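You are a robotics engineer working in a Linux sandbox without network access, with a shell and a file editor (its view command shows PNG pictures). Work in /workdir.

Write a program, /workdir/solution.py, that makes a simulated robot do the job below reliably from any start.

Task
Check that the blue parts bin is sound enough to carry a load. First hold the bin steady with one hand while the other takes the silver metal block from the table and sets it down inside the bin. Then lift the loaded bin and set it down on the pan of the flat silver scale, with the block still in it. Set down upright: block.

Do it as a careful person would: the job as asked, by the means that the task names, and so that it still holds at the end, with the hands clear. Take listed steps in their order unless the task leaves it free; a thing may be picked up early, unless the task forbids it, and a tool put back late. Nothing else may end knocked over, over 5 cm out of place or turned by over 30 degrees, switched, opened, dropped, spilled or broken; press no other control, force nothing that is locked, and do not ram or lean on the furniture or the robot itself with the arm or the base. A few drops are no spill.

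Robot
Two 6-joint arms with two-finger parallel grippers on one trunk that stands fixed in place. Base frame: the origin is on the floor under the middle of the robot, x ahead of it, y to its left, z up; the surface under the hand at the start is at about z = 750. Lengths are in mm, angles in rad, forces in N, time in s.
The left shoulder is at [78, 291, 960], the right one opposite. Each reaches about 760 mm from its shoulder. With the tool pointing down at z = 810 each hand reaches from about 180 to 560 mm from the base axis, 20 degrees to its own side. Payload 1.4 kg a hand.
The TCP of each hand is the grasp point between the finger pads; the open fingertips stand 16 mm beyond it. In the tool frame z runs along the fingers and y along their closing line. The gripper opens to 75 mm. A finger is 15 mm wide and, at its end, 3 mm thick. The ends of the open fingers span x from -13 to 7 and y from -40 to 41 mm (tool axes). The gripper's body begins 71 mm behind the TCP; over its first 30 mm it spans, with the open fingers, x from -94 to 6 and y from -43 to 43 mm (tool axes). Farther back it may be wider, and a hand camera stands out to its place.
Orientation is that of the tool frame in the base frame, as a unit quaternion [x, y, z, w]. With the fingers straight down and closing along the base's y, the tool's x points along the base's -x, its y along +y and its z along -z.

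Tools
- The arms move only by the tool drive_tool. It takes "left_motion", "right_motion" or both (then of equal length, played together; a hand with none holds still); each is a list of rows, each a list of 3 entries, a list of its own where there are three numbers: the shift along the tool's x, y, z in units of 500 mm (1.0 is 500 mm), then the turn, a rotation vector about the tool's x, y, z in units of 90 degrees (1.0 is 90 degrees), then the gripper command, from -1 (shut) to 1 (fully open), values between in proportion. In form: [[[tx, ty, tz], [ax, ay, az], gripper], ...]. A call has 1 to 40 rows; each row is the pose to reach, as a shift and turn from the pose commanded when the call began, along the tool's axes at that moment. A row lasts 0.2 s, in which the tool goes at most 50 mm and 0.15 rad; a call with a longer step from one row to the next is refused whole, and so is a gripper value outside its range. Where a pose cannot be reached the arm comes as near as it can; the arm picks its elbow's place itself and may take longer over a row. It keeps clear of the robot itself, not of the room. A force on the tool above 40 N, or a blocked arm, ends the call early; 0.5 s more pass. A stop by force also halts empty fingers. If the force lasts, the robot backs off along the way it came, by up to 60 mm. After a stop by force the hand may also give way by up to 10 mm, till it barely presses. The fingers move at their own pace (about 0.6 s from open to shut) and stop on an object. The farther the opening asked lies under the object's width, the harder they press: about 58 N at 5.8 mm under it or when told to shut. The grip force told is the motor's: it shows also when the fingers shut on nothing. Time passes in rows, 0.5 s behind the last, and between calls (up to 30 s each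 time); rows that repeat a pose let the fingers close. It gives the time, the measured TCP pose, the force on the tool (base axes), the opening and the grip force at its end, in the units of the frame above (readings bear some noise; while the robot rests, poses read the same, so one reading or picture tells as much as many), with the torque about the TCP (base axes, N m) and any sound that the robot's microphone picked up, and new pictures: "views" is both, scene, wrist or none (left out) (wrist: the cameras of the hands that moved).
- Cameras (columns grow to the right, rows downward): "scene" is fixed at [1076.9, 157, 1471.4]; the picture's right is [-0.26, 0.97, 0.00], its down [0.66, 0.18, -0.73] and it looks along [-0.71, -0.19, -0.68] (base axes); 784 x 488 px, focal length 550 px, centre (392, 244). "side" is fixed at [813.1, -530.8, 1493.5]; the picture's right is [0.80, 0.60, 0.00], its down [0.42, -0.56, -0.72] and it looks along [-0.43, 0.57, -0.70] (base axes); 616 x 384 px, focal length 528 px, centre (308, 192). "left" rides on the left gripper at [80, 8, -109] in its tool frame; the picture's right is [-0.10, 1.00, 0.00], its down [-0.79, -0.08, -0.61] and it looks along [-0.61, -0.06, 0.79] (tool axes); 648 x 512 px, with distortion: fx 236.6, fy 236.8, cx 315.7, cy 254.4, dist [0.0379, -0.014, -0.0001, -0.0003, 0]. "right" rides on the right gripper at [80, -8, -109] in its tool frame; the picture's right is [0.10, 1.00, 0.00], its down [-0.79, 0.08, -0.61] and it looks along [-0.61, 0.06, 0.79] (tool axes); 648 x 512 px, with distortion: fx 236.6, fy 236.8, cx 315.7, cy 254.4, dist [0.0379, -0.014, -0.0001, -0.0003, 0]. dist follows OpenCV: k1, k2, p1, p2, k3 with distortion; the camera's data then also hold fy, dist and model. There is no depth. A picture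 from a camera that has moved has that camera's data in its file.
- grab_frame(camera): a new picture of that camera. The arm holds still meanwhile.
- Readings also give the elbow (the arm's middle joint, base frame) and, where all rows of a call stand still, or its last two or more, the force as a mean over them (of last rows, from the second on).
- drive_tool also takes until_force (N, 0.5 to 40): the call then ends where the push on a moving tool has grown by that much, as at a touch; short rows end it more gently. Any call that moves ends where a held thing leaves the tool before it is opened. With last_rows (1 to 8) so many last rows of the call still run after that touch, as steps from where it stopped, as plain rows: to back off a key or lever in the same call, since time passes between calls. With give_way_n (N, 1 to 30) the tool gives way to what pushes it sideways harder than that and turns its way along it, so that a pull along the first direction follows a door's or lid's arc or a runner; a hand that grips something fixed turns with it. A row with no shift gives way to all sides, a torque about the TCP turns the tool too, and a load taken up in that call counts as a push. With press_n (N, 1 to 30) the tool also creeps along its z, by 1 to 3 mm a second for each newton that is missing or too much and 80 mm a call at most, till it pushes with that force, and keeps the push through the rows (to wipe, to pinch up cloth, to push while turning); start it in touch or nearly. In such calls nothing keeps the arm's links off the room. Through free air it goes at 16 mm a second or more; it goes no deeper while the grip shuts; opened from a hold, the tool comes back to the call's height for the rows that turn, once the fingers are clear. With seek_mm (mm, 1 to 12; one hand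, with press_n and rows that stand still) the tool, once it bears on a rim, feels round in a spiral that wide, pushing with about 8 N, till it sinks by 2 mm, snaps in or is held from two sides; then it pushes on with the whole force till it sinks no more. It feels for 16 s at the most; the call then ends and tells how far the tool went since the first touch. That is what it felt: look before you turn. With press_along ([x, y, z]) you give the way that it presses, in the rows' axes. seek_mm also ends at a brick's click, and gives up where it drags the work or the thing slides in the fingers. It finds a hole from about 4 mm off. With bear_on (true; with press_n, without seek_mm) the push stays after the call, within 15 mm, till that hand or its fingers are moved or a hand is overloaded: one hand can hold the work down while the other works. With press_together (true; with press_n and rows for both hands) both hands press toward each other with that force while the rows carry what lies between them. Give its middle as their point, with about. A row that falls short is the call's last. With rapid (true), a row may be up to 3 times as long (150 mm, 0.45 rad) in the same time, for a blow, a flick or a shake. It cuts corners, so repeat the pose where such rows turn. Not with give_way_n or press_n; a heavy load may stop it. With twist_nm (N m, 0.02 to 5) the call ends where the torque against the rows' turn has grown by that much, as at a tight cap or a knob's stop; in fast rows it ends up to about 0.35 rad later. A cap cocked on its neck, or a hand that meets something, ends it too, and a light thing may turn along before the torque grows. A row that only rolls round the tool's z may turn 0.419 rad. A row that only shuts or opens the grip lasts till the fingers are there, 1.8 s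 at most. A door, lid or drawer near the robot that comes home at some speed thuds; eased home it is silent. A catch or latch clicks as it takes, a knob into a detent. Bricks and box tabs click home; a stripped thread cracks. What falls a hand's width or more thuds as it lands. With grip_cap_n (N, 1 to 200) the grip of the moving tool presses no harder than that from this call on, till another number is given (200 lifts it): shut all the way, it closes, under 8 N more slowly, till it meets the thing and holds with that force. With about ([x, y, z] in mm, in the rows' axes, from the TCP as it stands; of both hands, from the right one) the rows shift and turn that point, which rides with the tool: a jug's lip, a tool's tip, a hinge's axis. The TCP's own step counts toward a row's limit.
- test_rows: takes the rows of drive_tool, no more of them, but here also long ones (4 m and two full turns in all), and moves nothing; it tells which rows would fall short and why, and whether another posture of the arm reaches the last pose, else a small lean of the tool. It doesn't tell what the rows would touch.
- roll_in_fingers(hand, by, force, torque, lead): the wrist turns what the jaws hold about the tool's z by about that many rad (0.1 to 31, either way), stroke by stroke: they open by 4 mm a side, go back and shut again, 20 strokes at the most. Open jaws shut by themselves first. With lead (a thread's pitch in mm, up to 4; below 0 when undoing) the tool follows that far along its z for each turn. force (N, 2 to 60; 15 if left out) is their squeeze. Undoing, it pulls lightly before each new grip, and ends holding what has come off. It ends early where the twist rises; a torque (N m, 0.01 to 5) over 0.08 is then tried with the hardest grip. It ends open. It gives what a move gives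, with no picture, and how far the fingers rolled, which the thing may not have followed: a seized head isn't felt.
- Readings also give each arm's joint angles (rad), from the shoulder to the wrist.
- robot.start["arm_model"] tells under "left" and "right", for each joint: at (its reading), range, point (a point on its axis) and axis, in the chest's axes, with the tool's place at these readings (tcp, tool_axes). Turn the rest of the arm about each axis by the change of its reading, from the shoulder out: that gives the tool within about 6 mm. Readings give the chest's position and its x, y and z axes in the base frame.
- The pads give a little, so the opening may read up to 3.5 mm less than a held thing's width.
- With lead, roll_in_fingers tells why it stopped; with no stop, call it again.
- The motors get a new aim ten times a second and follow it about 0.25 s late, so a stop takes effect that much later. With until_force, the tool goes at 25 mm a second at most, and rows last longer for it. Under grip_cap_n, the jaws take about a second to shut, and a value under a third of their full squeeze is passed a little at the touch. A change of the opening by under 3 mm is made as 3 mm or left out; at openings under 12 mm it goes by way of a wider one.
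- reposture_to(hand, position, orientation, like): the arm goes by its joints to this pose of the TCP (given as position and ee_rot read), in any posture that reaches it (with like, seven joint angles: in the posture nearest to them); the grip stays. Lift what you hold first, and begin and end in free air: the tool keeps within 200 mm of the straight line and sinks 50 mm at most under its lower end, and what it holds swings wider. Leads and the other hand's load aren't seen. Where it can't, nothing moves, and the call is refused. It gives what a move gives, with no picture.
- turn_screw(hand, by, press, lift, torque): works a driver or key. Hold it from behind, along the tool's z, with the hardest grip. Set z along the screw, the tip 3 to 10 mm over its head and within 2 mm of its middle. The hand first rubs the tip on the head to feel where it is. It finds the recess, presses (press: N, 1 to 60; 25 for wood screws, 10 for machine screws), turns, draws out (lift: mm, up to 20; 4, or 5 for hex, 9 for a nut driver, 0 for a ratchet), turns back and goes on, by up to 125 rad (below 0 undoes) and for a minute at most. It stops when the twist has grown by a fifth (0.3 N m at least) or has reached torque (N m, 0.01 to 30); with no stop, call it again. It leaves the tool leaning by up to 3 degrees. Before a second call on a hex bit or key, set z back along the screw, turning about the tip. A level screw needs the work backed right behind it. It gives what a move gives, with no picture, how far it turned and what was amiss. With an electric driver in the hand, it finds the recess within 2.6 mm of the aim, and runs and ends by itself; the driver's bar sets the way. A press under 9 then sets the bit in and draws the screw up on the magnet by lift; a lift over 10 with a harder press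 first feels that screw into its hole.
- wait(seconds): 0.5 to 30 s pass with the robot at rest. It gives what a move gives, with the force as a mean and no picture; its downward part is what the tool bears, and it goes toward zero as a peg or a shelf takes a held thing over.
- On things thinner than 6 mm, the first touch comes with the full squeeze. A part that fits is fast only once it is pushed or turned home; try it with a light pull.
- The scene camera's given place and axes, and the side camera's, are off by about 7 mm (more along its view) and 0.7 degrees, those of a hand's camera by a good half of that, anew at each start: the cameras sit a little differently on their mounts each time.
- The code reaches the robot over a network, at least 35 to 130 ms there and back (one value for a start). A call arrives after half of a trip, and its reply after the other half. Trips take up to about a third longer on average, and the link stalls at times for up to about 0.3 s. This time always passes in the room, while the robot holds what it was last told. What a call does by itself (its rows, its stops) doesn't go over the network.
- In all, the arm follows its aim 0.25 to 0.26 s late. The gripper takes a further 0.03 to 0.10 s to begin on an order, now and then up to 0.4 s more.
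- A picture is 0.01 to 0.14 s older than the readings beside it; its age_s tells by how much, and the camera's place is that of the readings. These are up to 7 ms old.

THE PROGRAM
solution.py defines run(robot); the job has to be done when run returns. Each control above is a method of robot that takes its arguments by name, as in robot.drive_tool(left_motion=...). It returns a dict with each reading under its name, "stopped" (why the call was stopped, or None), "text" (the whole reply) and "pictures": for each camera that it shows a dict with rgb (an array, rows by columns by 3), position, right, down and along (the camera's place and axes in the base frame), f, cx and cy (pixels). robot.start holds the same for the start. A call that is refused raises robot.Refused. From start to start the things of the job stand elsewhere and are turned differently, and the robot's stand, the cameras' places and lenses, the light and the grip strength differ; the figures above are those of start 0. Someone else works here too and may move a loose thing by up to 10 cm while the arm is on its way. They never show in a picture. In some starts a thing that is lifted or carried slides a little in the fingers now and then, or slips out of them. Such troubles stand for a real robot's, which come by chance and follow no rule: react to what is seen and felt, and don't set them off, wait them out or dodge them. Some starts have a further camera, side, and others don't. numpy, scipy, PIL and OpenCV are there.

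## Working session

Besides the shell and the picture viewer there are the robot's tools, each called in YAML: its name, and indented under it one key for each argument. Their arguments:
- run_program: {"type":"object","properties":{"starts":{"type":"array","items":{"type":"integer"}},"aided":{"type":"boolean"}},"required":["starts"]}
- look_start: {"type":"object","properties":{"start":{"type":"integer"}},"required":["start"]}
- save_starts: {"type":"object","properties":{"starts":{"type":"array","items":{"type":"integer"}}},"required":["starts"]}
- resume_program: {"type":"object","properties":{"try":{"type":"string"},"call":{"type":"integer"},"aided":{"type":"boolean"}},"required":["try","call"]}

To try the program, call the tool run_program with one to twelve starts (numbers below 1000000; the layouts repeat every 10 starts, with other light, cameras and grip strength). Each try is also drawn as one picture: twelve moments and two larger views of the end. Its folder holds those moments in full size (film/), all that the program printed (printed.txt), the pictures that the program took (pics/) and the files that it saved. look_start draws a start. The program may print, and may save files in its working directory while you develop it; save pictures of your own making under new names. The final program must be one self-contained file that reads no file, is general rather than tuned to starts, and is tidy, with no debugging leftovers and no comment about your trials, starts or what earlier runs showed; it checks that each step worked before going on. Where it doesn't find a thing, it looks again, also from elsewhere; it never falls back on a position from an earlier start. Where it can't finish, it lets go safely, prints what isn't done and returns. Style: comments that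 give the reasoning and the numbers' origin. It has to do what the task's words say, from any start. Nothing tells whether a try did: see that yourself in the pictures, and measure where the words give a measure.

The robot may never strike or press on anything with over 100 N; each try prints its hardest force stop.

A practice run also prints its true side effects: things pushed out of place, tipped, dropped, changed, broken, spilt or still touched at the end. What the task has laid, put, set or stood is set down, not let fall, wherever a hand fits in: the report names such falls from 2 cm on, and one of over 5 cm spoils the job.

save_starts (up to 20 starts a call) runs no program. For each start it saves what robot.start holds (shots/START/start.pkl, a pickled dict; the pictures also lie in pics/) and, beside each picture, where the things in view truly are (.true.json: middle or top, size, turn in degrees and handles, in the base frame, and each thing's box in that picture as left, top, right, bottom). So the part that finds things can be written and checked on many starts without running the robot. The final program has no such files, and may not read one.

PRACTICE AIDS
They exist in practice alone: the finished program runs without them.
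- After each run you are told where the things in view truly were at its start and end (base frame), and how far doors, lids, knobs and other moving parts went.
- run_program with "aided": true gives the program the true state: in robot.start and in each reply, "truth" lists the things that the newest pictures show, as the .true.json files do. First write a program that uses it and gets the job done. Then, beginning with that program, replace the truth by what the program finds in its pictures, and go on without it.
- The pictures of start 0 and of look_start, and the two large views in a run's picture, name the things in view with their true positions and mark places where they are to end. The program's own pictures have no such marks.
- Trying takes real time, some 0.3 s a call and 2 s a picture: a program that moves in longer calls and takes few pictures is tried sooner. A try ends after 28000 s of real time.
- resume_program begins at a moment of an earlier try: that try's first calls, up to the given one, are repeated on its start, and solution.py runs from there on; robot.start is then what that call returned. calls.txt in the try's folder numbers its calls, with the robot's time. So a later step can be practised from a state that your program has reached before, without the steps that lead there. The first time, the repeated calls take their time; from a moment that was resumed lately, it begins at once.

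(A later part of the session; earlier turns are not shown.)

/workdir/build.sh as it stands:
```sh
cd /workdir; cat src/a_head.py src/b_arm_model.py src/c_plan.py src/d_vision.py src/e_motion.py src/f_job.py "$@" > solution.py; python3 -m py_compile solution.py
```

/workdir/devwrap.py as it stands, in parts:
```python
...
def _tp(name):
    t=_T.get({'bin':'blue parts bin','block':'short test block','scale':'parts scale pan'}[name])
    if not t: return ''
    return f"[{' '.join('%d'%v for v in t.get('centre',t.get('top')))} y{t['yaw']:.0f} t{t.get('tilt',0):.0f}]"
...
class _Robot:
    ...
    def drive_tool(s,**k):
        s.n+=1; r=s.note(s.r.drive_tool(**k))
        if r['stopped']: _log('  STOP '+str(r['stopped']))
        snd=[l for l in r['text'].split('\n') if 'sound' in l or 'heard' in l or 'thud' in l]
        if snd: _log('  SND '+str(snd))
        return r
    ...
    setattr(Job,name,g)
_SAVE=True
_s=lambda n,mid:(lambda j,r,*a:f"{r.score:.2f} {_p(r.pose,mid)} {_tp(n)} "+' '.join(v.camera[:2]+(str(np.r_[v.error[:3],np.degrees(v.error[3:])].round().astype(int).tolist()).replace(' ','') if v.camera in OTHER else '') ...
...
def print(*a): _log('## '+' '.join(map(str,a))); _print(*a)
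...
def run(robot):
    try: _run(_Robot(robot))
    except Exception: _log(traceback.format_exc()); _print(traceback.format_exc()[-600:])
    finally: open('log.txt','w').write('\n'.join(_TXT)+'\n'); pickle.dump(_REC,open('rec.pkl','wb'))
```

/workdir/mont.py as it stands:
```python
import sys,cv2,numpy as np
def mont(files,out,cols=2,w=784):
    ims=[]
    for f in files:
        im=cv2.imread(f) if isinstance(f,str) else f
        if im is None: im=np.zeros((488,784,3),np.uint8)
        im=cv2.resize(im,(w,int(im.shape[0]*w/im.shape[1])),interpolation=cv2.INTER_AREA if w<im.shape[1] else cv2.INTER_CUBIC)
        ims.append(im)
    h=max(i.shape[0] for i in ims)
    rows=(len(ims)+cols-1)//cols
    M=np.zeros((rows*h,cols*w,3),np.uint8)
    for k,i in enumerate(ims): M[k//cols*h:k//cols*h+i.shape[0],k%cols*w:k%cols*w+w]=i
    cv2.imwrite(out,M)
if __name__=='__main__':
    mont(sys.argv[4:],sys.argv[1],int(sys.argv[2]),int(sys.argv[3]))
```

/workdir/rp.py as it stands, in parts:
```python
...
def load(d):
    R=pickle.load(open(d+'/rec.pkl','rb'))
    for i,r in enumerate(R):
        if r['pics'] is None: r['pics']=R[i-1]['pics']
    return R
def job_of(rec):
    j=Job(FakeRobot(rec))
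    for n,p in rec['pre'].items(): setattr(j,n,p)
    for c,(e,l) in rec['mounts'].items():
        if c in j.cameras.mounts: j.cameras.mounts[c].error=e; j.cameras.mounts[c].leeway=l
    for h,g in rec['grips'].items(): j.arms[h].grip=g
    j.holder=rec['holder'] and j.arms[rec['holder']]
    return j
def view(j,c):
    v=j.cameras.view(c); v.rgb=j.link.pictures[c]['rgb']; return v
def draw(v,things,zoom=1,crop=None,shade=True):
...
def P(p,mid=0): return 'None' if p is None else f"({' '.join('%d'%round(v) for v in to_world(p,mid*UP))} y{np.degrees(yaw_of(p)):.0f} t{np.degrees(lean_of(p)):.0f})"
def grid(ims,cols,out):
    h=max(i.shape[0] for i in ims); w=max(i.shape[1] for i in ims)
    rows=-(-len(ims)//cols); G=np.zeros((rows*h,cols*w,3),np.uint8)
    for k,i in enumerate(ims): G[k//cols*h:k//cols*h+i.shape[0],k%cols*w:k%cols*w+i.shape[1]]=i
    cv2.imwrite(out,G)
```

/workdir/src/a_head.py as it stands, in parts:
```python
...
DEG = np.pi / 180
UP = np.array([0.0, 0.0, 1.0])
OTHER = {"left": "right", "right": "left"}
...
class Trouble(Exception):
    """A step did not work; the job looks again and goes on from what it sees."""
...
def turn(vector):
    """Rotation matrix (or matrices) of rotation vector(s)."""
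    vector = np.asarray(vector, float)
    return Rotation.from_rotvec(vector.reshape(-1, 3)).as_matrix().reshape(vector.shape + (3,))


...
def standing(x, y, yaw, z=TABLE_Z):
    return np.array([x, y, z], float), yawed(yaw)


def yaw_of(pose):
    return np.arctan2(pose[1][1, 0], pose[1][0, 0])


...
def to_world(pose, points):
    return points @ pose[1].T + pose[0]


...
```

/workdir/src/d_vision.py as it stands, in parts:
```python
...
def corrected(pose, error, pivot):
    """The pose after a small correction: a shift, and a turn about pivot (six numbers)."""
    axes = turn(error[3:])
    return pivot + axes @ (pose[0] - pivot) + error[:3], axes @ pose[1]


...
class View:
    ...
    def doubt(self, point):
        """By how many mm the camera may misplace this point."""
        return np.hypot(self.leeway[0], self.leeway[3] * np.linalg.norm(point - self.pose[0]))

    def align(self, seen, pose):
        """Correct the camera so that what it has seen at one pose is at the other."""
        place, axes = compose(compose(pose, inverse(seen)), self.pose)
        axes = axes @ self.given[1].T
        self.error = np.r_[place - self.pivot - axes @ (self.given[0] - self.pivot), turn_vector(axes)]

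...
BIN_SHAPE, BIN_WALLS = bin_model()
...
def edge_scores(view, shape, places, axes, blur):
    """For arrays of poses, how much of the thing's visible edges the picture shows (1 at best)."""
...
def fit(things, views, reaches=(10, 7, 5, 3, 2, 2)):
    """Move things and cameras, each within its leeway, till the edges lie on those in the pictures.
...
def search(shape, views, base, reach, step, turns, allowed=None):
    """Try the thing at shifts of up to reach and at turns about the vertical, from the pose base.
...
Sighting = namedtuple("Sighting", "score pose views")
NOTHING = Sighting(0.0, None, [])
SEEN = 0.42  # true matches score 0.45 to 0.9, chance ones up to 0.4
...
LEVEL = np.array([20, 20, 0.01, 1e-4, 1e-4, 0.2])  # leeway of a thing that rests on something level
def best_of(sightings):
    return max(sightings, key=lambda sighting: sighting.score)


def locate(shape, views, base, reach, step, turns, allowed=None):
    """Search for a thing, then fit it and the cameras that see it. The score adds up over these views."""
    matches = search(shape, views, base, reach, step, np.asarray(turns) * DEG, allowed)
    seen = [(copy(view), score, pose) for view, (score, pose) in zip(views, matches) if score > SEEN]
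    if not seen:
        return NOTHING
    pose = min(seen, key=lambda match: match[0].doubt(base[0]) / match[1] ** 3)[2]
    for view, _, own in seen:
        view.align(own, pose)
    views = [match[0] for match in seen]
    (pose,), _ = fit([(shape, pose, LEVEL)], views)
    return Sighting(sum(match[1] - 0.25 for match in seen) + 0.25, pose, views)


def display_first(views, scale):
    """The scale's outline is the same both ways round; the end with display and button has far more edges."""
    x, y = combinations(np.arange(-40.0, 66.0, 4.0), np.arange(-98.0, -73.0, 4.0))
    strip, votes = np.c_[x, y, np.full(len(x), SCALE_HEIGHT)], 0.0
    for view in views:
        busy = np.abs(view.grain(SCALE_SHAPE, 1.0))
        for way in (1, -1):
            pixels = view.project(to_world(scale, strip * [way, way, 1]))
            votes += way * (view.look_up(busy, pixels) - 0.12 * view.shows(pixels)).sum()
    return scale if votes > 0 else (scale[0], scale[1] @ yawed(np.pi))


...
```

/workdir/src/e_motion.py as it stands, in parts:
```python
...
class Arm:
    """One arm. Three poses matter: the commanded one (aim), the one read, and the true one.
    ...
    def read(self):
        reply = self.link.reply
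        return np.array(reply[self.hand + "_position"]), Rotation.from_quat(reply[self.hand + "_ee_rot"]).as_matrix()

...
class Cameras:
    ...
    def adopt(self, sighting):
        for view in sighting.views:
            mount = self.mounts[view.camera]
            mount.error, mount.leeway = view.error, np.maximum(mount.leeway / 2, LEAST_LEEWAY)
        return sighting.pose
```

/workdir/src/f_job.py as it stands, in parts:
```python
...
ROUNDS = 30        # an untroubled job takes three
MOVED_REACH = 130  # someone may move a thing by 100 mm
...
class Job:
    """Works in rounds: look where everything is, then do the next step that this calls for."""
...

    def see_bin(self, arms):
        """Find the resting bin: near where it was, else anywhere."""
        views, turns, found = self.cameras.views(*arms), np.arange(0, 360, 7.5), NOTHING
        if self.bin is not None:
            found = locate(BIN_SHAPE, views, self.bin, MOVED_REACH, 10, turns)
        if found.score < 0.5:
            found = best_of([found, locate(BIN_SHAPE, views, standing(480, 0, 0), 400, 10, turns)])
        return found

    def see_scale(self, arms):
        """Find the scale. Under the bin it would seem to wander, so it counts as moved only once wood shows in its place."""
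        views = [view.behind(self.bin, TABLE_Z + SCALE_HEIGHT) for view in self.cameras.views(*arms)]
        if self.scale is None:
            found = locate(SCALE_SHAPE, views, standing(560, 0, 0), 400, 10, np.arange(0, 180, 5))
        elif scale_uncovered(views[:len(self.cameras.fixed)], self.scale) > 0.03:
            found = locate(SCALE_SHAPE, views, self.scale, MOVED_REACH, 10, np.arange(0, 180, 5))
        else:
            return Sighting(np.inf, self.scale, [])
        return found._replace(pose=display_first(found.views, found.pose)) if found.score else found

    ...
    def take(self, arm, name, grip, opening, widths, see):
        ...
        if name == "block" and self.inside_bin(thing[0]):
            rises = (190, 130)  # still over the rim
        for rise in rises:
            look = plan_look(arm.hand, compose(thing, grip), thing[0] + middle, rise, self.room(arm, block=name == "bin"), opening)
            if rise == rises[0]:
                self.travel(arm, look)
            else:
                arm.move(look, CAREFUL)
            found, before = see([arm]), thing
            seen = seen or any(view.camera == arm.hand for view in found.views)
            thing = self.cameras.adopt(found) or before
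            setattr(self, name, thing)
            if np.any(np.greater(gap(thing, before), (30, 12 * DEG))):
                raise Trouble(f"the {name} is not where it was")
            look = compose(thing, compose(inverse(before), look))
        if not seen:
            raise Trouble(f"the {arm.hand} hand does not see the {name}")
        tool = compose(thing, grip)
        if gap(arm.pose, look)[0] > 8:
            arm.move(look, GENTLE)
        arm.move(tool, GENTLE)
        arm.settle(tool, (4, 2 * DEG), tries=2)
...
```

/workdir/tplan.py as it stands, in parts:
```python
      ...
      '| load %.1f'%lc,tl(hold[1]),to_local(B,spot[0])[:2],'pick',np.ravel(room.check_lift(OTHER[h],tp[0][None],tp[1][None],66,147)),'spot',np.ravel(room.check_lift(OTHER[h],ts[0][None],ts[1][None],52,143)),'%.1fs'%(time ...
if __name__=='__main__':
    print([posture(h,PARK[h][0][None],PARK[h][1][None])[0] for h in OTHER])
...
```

```bash
cd /workdir && cat > t7.py <<'EOF'
from rp import *
R=load('runs/007_start15')
ims=[]
for r in R[:14]:
    if r['name']=='see_bin' and r['n'] in (5,9,22,26):
        j=job_of(r); 
        a=j.arms['left']; print(r['n'],a.read[0],a.read[1][:,2].round(2).tolist(),a.error[:3],np.degrees(a.error[3:]),a.leeway[0],r['reply']['left_joint angles'])
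        f=j.see_bin([a]); T=j.bin
        vs=[view(j,c) for c in ('scene','side','left')]
        m=search(BIN_SHAPE,vs,j.bin,130,10,np.arange(0,360,7.5)*DEG)
        print('  ',[(v.camera,round(s,2),P(p)) for v,(s,p) in zip(vs,m)])
        for v in vs:
            for w in f.views:
                if w.camera==v.camera: v.error=w.error
            if v.camera in OTHER: ims.append(cv2.resize(draw(v,[(BIN_SHAPE,T)],1),(506,400)))
            else: ims.append(draw(v,[(BIN_SHAPE,T)],2,(T[0]+60*UP,100)))
grid(ims,3,'v/a.png')
EOF
export OMP_NUM_THREADS=1 OPENBLAS_NUM_THREADS=1; python3 t7.py; sed -n 8,18p runs/007_start15/calls.txt | cut -c1-200
```

```text
5 [391.2  79.5 973.2] [0.65, -0.31, -0.69] [0.5 6.9 5.6] [-0.6  3.2  2.2] 9.0 [0.635, -0.035, 0.0, 2.053, 0.33, 1.707, 0.086]
   [('scene', np.float64(0.54), '(440 -19 750 y-116 t0)'), ('side', np.float64(0.84), '(440 -19 750 y-116 t0)'), ('left', np.float64(0.73), '(450 -39 750 y-108 t0)')]
9 [418.8  70.3 915.6] [0.8, -0.4, -0.45] [-0.2  3.3  4. ] [ 4.7  3.  -1. ] 6.770655933989987 [0.609, 0.065, 0.0, 2.429, -0.447, 1.703, 0.119]
   [('scene', np.float64(0.59), '(440 -17 750 y-116 t0)'), ('side', np.float64(0.75), '(440 -17 750 y-116 t0)'), ('left', np.float64(0.54), '(460 -37 750 y-108 t0)')]
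22 [398.3  89.9 974.5] [0.64, -0.27, -0.72] [-0.7 -3.5  5.9] [-3.7  2.5  0.4] 7.530329743029736 [0.611, -0.012, 0.0, 2.007, 0.386, 1.714, 0.035]
   [('scene', np.float64(0.6), '(448 -22 750 y-117 t0)'), ('side', np.float64(0.85), '(448 -22 750 y-117 t0)'), ('left', np.float64(0.37), '(418 -52 750 y-117 t0)')]
26 [427.8  72.2 915. ] [0.78, -0.36, -0.51] [-0.7 -3.5  5.9] [-3.7  2.5  0.4] 9.0 [0.616, 0.098, 0.0, 2.335, -0.318, 1.735, 0.012]
   [('scene', np.float64(0.53), '(448 -23 750 y63 t0)'), ('side', np.float64(0.84), '(448 -23 750 y63 t0)'), ('left', np.float64(0.14), '(428 -43 750 y56 t0)')]
8 17.0 s grab_frame
9 17.3 s grab_frame
10 21.3 s drive_tool
11 22.5 s drive_tool
12 23.9 s drive_tool
13 26.1 s drive_tool
14 29.2 s drive_tool
15 29.3 s grab_frame
16 29.5 s grab_frame
17 29.6 s grab_frame
18 29.7 s grab_frame
```

View /workdir/v/a.png

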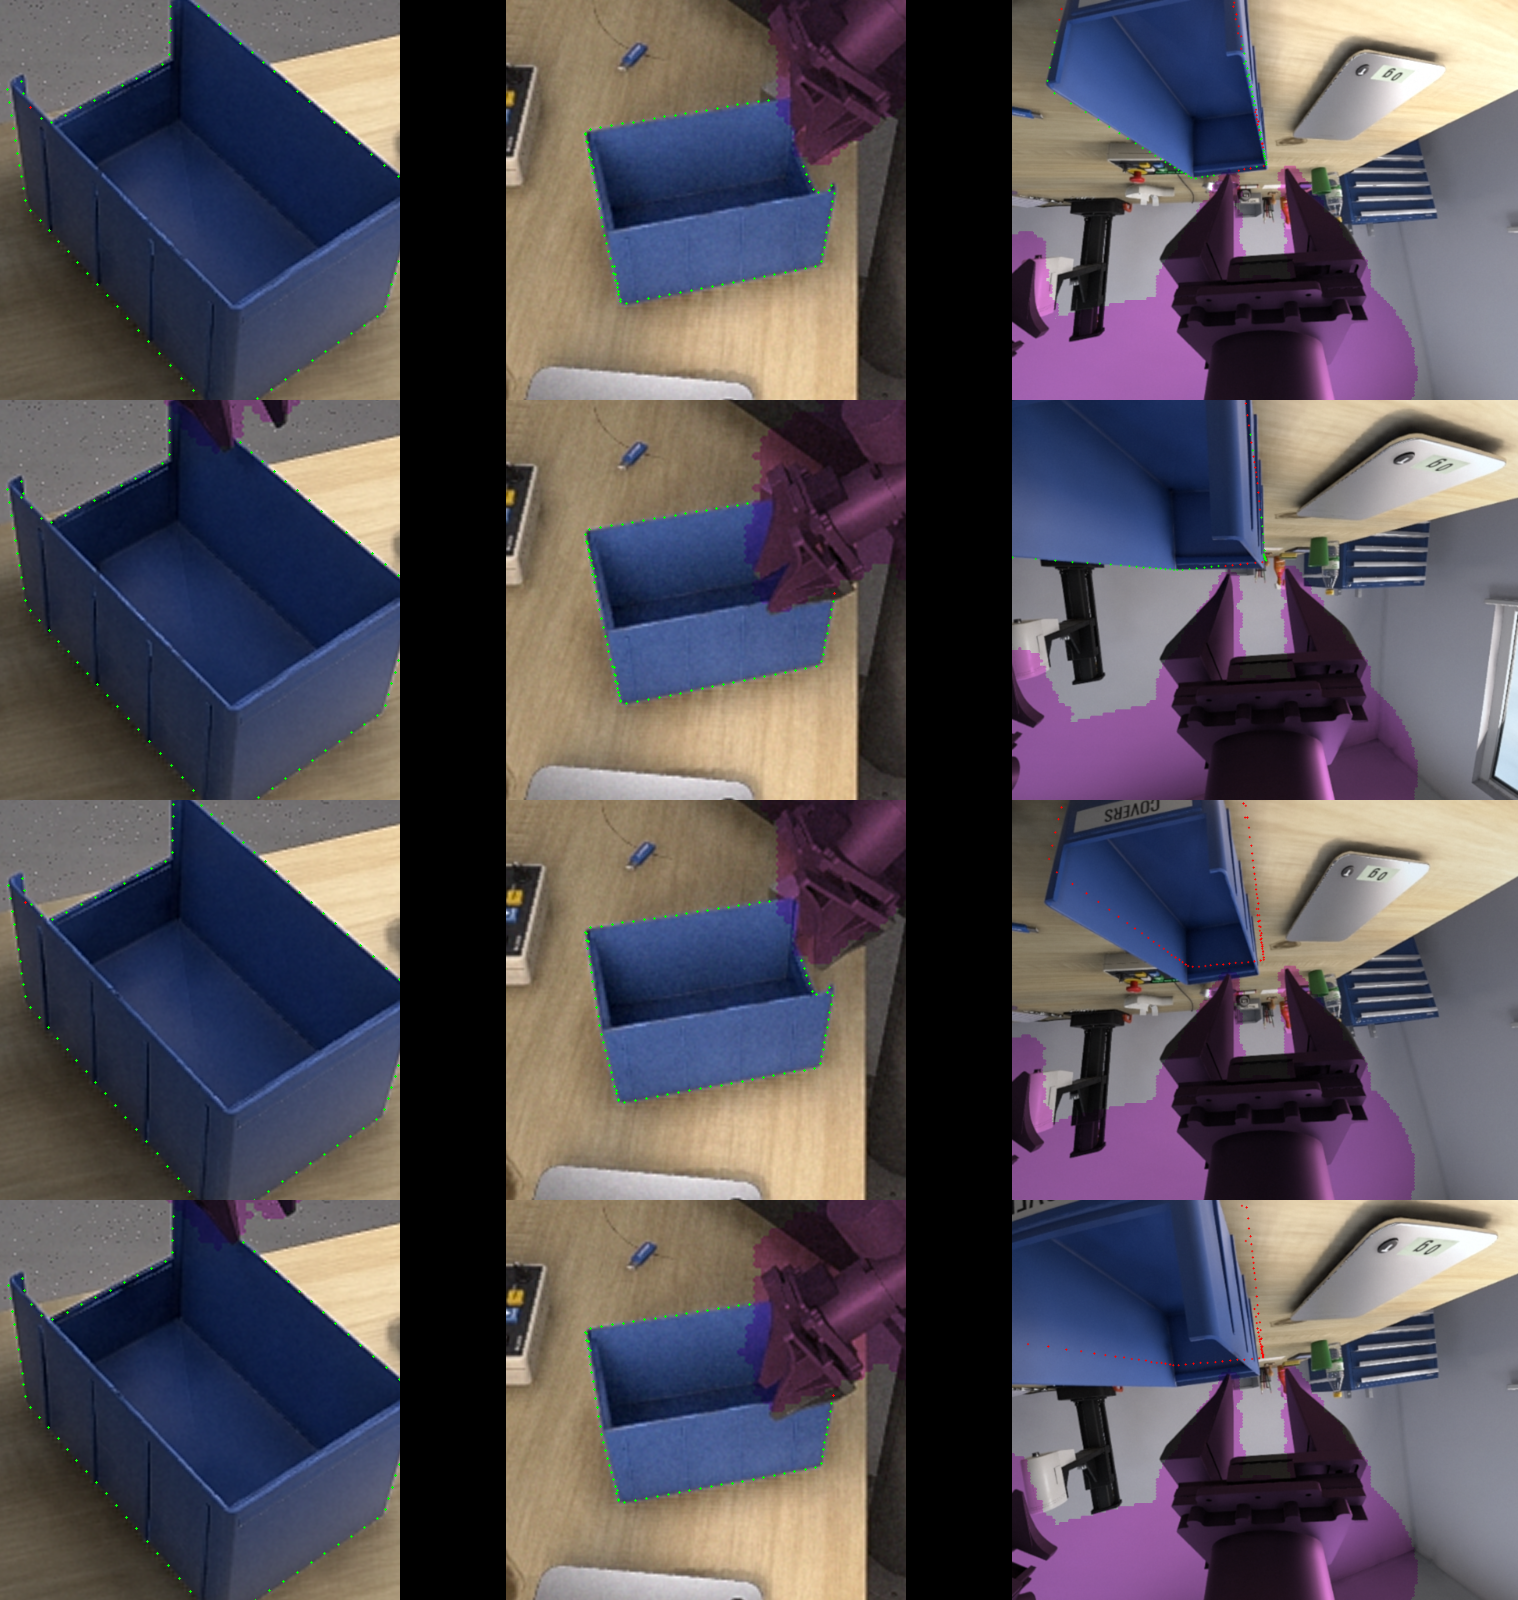

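```bash
cd /workdir && python3 - <<'EOF'
p='src/d_vision.py'; s=open(p).read()
old=s[s.index("def locate(shape"):s.index("def display_first")]
new='''def search_camera(shape, view, pose):
    """Try many errors of a camera, ever closer round the best; gives the best score and where the thing then seems to be.

    A hand's camera may be tipped by several degrees, which no level pose of a large thing close by makes up for.
    """
    draws, best = np.random.default_rng(0).standard_normal((800, 6)), np.zeros(6)
    for width, blur in ((1.3, 6), (0.5, 3.5), (0.2, 2)):
        errors = best + width * view.leeway * draws
        axes = turn(errors[:, 3:])
        places, axes = view.pivot + axes @ (pose[0] - view.pivot) + errors[:, :3], axes @ pose[1]
        scores = edge_scores(view, shape, places, axes, blur) - 0.006 * ((errors / view.leeway) ** 2).sum(1)
        best = errors[scores.argmax()]
    return scores.max(), corrected(pose, best, view.pivot)


def locate(shape, views, base, reach, step, turns, allowed=None):
    """Search for a thing, then fit it and the cameras that see it. The score adds up over these views."""
    matches = search(shape, views, base, reach, step, np.asarray(turns) * DEG, allowed)
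    trust = [score**3 / view.doubt(base[0]) * (score > SEEN) for view, (score, _) in zip(views, matches)]
    if not max(trust):
        return NOTHING
    pose, seen, total = matches[np.argmax(trust)][1], [], 0.25
    for view, (score, own) in zip(views, matches):
        if shape is BIN_SHAPE and view.camera in OTHER:
            score, own = search_camera(shape, view, pose)
        if score > SEEN:
            seen.append(copy(view))
            seen[-1].align(own, pose)
            total += score - 0.25
    (pose,), _ = fit([(shape, pose, LEVEL)], seen)
    return Sighting(total, pose, seen)


'''
s=s.replace(old,new)
open(p,'w').write(s)

p='src/f_job.py'; s=open(p).read()
old=s[s.index("    def see_bin("):s.index("    def see_scale(")]
new='''    def see_bin(self, arms):
        """Find the resting bin: near where it was, else anywhere. With an end hidden it looks the same both ways round."""
        views, found = self.cameras.views(*arms), NOTHING
        if self.bin is not None:
            found = locate(BIN_SHAPE, views, self.bin, MOVED_REACH, 10, np.arange(-90, 90, 7.5))
        if found.score < 0.5:
            found = best_of([found, locate(BIN_SHAPE, views, standing(480, 0, 0), 400, 10, np.arange(0, 360, 7.5))])
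        return found

'''
s=s.replace(old,new)
s=s.replace('''            found, before = see([arm]), thing
            seen = seen or any(view.camera == arm.hand for view in found.views)
            thing = self.cameras.adopt(found) or before
''','''            found, before = see([arm]), thing
            if not found.score:
                raise Trouble(f"the {name} is out of sight")
            seen = seen or any(view.camera == arm.hand for view in found.views)
            thing = self.cameras.adopt(found)
''')
open(p,'w').write(s)

p='devwrap.py'; s=open(p).read()
s=s.replace('''        if r['stopped']: _log''','''        h='left' if 'left_motion' in k else 'right'; _TR.append((s.n,h,len(k[h+'_motion']),{q:v for q,v in r.items() if q.startswith(h) or q=='time_s'},_J[0].arms[h].error))
        if r['stopped']: _log''')
s=s.replace("_REC=[]","_REC=[]; _TR=[]; _AIM={}")
s=s.replace("_F=[0]","""_drive=Arm.drive
def _d(self,aim,*a,**k):
    _AIM[self.link.robot.n+1]=aim; return _drive(self,aim,*a,**k)
Arm.drive=_d
_init=Job.__init__
def _i(self,r): _J[0]=self; _init(self,r)
Job.__init__=_i
_F=[0]""",1)
s=s.replace("pickle.dump(_REC,open('rec.pkl','wb'))","pickle.dump(_REC,open('rec.pkl','wb')); pickle.dump((_TR,_AIM),open('trace.pkl','wb'))")
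s=s.replace("_SAVE=True","_SAVE=True; ROUNDS=12")
open(p,'w').write(s)
EOF
cat > t12.py <<'EOF'
from rp import *
import sys
from multiprocessing import Pool
def one(d):
    out=[]
    R=load(d)
    for r in R:
        if r['name']=='see_bin' and r['n']<(30 if d.endswith(('t7','t15')) else 999):
            j=job_of(r); t=time.time()
            f=j.see_bin([j.arms[h] for h in r['args'][0]])
            T=r['truth']['blue parts bin']; e=to_world(f.pose,62.5*UP)-T['centre'] if f.score else 0
            dy=(np.degrees(yaw_of(f.pose))-T['yaw']+180)%360-180 if f.score else 0
            out.append(f"{d[-7:]} {r['n']} {f.score:.2f} e{np.round(e).astype(int).tolist()} y{dy:.0f} "+' '.join(v.camera[:2]+(str(np.r_[v.error[:3],np.degrees(v.error[3:])].round().astype(int).tolist()).replace(' ','') if v.camera in OTHER else '') for v in f.views)+f" /{len(r['args'][0])} {time.time()-t:.1f}s")
    return out
if __name__=='__main__':
    with Pool(2) as p:
        for o in p.map(one,sys.argv[1:]): print('\n'.join(o))
EOF
export OMP_NUM_THREADS=1 OPENBLAS_NUM_THREADS=1; time python3 t12.py runs/007_start{7,15,12,13,14,18,20} runs/006_start2 | cut -c1-110
```

```text
_start7 0 1.90 e[0, 0, 1] y1 sc si le[-5,-3,0,0,-2,-1] ri[2,-5,-4,-1,3,-1] /2 1.9s
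_start7 5 1.70 e[-2, -1, 1] y0 sc si le[-10,-6,-2,0,-3,-1] /1 0.7s
_start7 9 1.39 e[-2, -1, 1] y0 sc si le[-9,-5,-4,-1,-2,-1] /1 0.7s
_start7 14 2.02 e[-1, -1, 1] y-180 sc si le[-2,7,-1,1,-2,-1] ri[-1,-1,-1,1,4,-1] /2 1.1s
_start7 18 1.70 e[-1, -1, 1] y0 sc si le[-8,-4,0,1,-2,-1] /1 0.7s
_start7 22 1.42 e[-1, 0, 1] y0 sc si le[-8,-7,-3,0,-2,-1] /1 0.7s
_start7 27 2.05 e[0, -1, 1] y-179 sc si le[-2,6,-1,1,-2,-1] ri[-3,0,3,0,4,-1] /2 1.0s
start15 0 1.79 e[0, -6, 0] y-1 sc si le[-1,5,4,-1,3,2] ri[3,2,-1,2,-3,3] /2 1.8s
start15 5 1.70 e[3, -4, 1] y-1 sc si le[-5,6,4,5,3,-1] /1 0.7s
start15 9 1.41 e[2, -4, 1] y-1 sc si le[-1,2,-11,1,4,0] /1 0.7s
start15 18 2.40 e[3, -3, 1] y-1 sc si le[-1,-4,5,-3,2,0] ri[-3,-3,3,-2,-5,2] /2 1.1s
start15 22 1.69 e[3, -4, 1] y-1 sc si le[0,5,-9,0,4,0] /1 0.7s
start15 26 1.40 e[2, -4, 1] y-1 sc si le[4,6,-12,1,4,-1] /1 0.7s
start12 0 1.70 e[4, -10, 0] y-1 sc si ri[-6,-8,4,0,0,0] /2 1.5s
start12 5 1.86 e[3, -11, 1] y-1 sc si le[3,-9,-4,1,0,0] /1 0.7s
start12 9 1.35 e[2, -11, 1] y-1 sc si /1 0.7s
start12 16 1.71 e[2, -10, 0] y-1 sc si ri[-14,-14,3,1,-1,0] /1 0.7s
start12 47 1.79 e[2, -10, 1] y-1 sc si ri[-14,-14,-3,1,-2,1] /1 0.7s
start12 87 2.14 e[3, -11, 0] y-0 sc si le[0,-7,-2,0,0,0] ri[-14,-14,-3,0,-2,1] /2 0.9s
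start13 0 1.66 e[-1, 9, 1] y0 sc si ri[-3,1,-1,-1,1,1] /2 2.0s
start13 5 2.05 e[1, 12, 1] y0 sc si le[3,17,-3,1,-1,0] /1 0.8s
start13 9 1.86 e[0, 12, 1] y0 sc si le[3,18,-3,1,-1,0] /1 0.8s
start13 14 1.47 e[0, 11, 0] y0 sc si ri[-4,-2,3,1,1,1] /1 0.7s
start13 39 1.49 e[0, 9, 0] y0 sc si ri[1,13,-6,0,2,0] /1 0.6s
start13 82 1.75 e[1, 9, 1] y-1 sc si le[-1,20,0,0,-1,-1] /2 0.9s
start14 0 2.00 e[-1, 1, 0] y1 sc si le[-8,-4,1,-1,0,-1] /2 1.9s
start14 5 2.09 e[-3, -3, 0] y1 sc si le[-11,-2,-8,0,1,-1] /1 0.8s
start14 9 1.89 e[-4, -2, 0] y1 sc si le[-11,-5,-7,1,0,-1] /1 0.8s
start14 15 1.33 e[-4, -2, -1] y0 sc si /1 0.7s
start14 40 1.76 e[-4, -1, -1] y1 sc si ri[-7,-6,8,-2,-5,1] /1 0.7s
start14 82 2.21 e[-5, 0, 0] y0 sc si le[-15,-1,-4,0,-2,-1] ri[-10,-9,10,-2,-4,1] /2 1.0s
start18 0 2.14 e[5, -3, 1] y-0 sc si le[0,6,6,-1,-1,0] ri[-3,-9,1,-1,1,2] /2 1.9s
start18 5 2.04 e[3, -2, 1] y-0 sc si le[-4,11,0,-1,1,1] /1 0.7s
start18 9 1.82 e[4, -3, 1] y-0 sc si le[-2,11,-2,-1,1,1] /1 0.7s
start18 14 1.65 e[4, -3, 0] y-0 sc si ri[-3,-7,1,-1,0,1] /1 0.7s
start18 39 1.62 e[4, -3, 0] y-1 sc si ri[2,-9,-1,0,1,2] /1 0.7s
start18 86 1.38 e[4, -1, 0] y0 sc si le[-7,14,4,-2,0,1] ri[1,-10,-1,-1,0,2] /2 1.0s
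start20 0 2.15 e[-3, 7, 0] y-1 sc si le[-4,0,-2,0,-4,0] ri[-3,-5,0,-1,0,2] /2 1.9s
start20 5 1.84 e[-3, 6, 0] y-1 sc si le[-13,-1,3,-1,-4,2] /1 0.7s
start20 9 1.60 e[-3, 7, 0] y-1 sc si le[-13,-2,7,-2,-3,2] /1 0.7s
start20 16 1.59 e[-4, 8, -1] y-0 sc si ri[0,-6,3,-1,-1,1] /1 0.7s
start20 40 1.73 e[-3, 8, -1] y-1 sc si ri[-2,-1,4,-2,-1,1] /1 0.7s
start20 83 1.92 e[-3, 5, 0] y-0 sc si le[-14,7,0,1,-3,2] ri[-3,-1,4,-2,-1,1] /2 0.6s
_start2 0 1.71 e[1, 3, 0] y-0 sc si le[-2,6,3,1,0,0] ri[-8,-5,4,1,0,1] /2 1.6s
_start2 5 1.49 e[0, 5, 1] y-0 sc si le[-7,5,-5,1,0,1] /1 0.6s
_start2 9 1.03 e[0, 5, 1] y-0 sc si /1 0.5s
_start2 16 1.45 e[0, 4, 0] y0 sc si ri[-9,-3,4,1,-1,1] /1 0.6s
_start2 34 1.43 e[-1, 4, 0] y-1 sc si ri[-9,-1,2,1,-1,0] /1 0.6s
_start2 67 1.47 e[-1, 5, 1] y-1 sc si ri[-7,-2,0,1,-2,1] /1 0.6s
_start2 93 1.66 e[-2, 6, 1] y-1 sc si ri[2,-5,1,2,-1,0] /1 0.6s
_start2 110 1.59 e[-1, 5, 1] y-1 sc si ri[-6,-4,4,1,-1,1] /1 0.6s
_start2 136 1.09 e[-2, 4, 1] y-1 sc si /1 0.5s
_start2 145 1.54 e[-2, 5, 1] y-1 sc si ri[-7,-5,2,1,-1,1] /1 0.6s
_start2 163 1.62 e[-2, 4, 1] y-1 sc si ri[-13,0,3,0,-2,0] /1 0.7s
_start2 176 1.59 e[-2, 4, 1] y-1 sc si ri[-13,-2,1,1,-2,0] /1 0.6s
_start2 202 1.06 e[-3, 5, 0] y-1 sc si /1 0.6s
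_start2 218 1.51 e[-3, 5, 1] y-1 sc si ri[-7,-3,4,1,-1,1] /1 0.6s
_start2 244 1.11 e[-3, 5, 1] y-1 sc si /1 0.6s
_start2 257 1.50 e[-3, 5, 1] y-1 sc si ri[-21,3,-5,1,-3,-1] /1 0.6s
_start2 282 0.95 e[-4, 6, 1] y-1 sc si ri[-11,-6,0,2,-2,0] /1 0.6s
_start2 321 1.75 e[-3, 8, 0] y-0 sc si le[-11,11,-3,0,0,0] ri[-10,-3,1,1,-1,1] /2 0.9s
real	0m31.669s
user	0m52.902s
sys	0m0.764s
```

```bash
cd /workdir; ls; wc -l src/*.py; cat build.sh; cat devwrap.py
```

```text
__pycache__
build.sh
dev.py
devwrap.py
exp2.py
exp3.py
geo.py
kin_try.py
lib0.py
mont.py
pics
rp.py
runs
shots
solution.py
src
src_v1
start0
summ.py
t1.py
t10.py
t11.py
t12.py
t2.py
t3.py
t4.py
t5.py
t6.py
t7.py
t8.py
t9.py
tplan.py
v
  134 src/a_head.py
  142 src/b_arm_model.py
  233 src/c_plan.py
  473 src/d_vision.py
  136 src/e_motion.py
  451 src/f_job.py
 1569 total
cd /workdir; cat src/a_head.py src/b_arm_model.py src/c_plan.py src/d_vision.py src/e_motion.py src/f_job.py "$@" > solution.py; python3 -m py_compile solution.py


# ---- development only
import traceback, pickle
np.set_printoptions(precision=1,suppress=True,linewidth=200)
_TXT=[]; _T={}; _J=[None]; _REC=[]; _TR=[]; _AIM={}
def _log(s): _TXT.append(s)
def _tp(name):
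    t=_T.get({'bin':'blue parts bin','block':'short test block','scale':'parts scale pan'}[name])
    if not t: return ''
    return f"[{' '.join('%d'%v for v in t.get('centre',t.get('top')))} y{t['yaw']:.0f} t{t.get('tilt',0):.0f}]"
def _p(P,mid=0): return 'None' if P is None else f"({' '.join('%d'%round(v) for v in to_world(P,mid*UP))} y{np.degrees(yaw_of(P)):.0f} t{np.degrees(lean_of(P)):.0f})"
class _Robot:
    def __init__(s,r): s.r=r; s.start=r.start; s.Refused=r.Refused; s.n=0; s.note(r.start)
    def note(s,r):
        for t in r.get('truth',[]): _T[t['name']]=t
        return r
    def drive_tool(s,**k):
        s.n+=1; r=s.note(s.r.drive_tool(**k))
        h='left' if 'left_motion' in k else 'right'; _TR.append((s.n,h,len(k[h+'_motion']),{q:v for q,v in r.items() if q.startswith(h) or q=='time_s'},_J[0].arms[h].error))
        if r['stopped']: _log('  STOP '+str(r['stopped']))
        snd=[l for l in r['text'].split('\n') if 'sound' in l or 'heard' in l or 'thud' in l]
        if snd: _log('  SND '+str(snd))
        return r
    def grab_frame(s,**k): s.n+=1; return s.note(s.r.grab_frame(**k))
def _wrap(name,fmt):
    f=getattr(Job,name)
    def g(self,*a,**k):
        if name.startswith(('see_','watch_')) and _SAVE:
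            pre={n:getattr(self,n) for n in('bin','block','scale')}; mounts={c:(m.error,m.leeway) for c,m in self.cameras.mounts.items()}; grips={h:x.grip for h,x in self.arms.items()}
        r=f(self,*a,**k)
        if name.startswith(('see_','watch_')) and _SAVE:
            pics={c:{**p,'rgb':cv2.imencode('.png',p['rgb'])[1]} for c,p in self.link.pictures.items()}
            _REC.append(dict(name=name,n=self.link.robot.n,pre=pre,mounts=mounts,grips=grips,holder=self.holder and self.holder.hand,args=[[x.hand for x in v] if isinstance(v,list) else getattr(v,'hand',v) for v in a],kw=k,reply={q:v for q,v in self.link.reply.items() if q not in('pictures','truth','text','arm_model')},pics=None if _REC and _REC[-1]['n']==self.link.robot.n else pics,truth=dict(_T)))
        _log(f"{self.link.robot.n} {self.link.reply['time_s']:.0f}s {name} "+fmt(self,r,*a)); return r
    setattr(Job,name,g)
_SAVE=True; ROUNDS=12
_s=lambda n,mid:(lambda j,r,*a:f"{r.score:.2f} {_p(r.pose,mid)} {_tp(n)} "+' '.join(v.camera[:2]+(str(np.r_[v.error[:3],np.degrees(v.error[3:])].round().astype(int).tolist()).replace(' ','') if v.camera in OTHER else '') for v in r.views))
_wrap('see_bin',_s('bin',62.5)); _wrap('see_block',_s('block',0)); _wrap('see_scale',lambda j,r,*a:f"{r.score:.2f} {_p(r.pose and compose(r.pose,(PAN,np.eye(3))))} {_tp('scale')} "+' '.join(v.camera[:2] for v in r.views))
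_wrap('watch_bin',lambda j,r:f"{_F[0]:.2f} {_p(j.bin,62.5)} {_tp('bin')} blk {_tp('block')}")
_wrap('watch_block',lambda j,r,a:f"{_F[0]:.2f} {_p(a.held_pose)} {_tp('block')} grip {a.grip[0]} {np.degrees(np.arccos(-a.grip[1][2,2])):.0f}")
_wrap('take',lambda j,r,a,n,g,*x:f"{n} {a.hand} open {a.opening} grip {a.grip[0]} {np.degrees(np.arccos(-a.grip[1][2,2])):.0f}")
_wrap('set_down',lambda j,r,a,p:f"{_p(p)} held {_p(a.held_pose)} F {j.link.reply[a.hand+'_contact_force']}")
_wrap('find_top',lambda j,r,*a:f"known {j.top_known} {_p(j.block)} {_tp('block')}")
_wrap('look_at',lambda j,r,a,t,sd:f"{r} {a.hand} {t} {sd}")
_drive=Arm.drive
def _d(self,aim,*a,**k):
    _AIM[self.link.robot.n+1]=aim; return _drive(self,aim,*a,**k)
Arm.drive=_d
_init=Job.__init__
def _i(self,r): _J[0]=self; _init(self,r)
Job.__init__=_i
_F=[0]; _follow=follow
def follow(*a):
    r=_follow(*a); _F[0]=r.score; return r
_print=print
def print(*a): _log('## '+' '.join(map(str,a))); _print(*a)
_run=run
def run(robot):
    try: _run(_Robot(robot))
    except Exception: _log(traceback.format_exc()); _print(traceback.format_exc()[-600:])
    finally: open('log.txt','w').write('\n'.join(_TXT)+'\n'); pickle.dump(_REC,open('rec.pkl','wb')); pickle.dump((_TR,_AIM),open('trace.pkl','wb'))
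```

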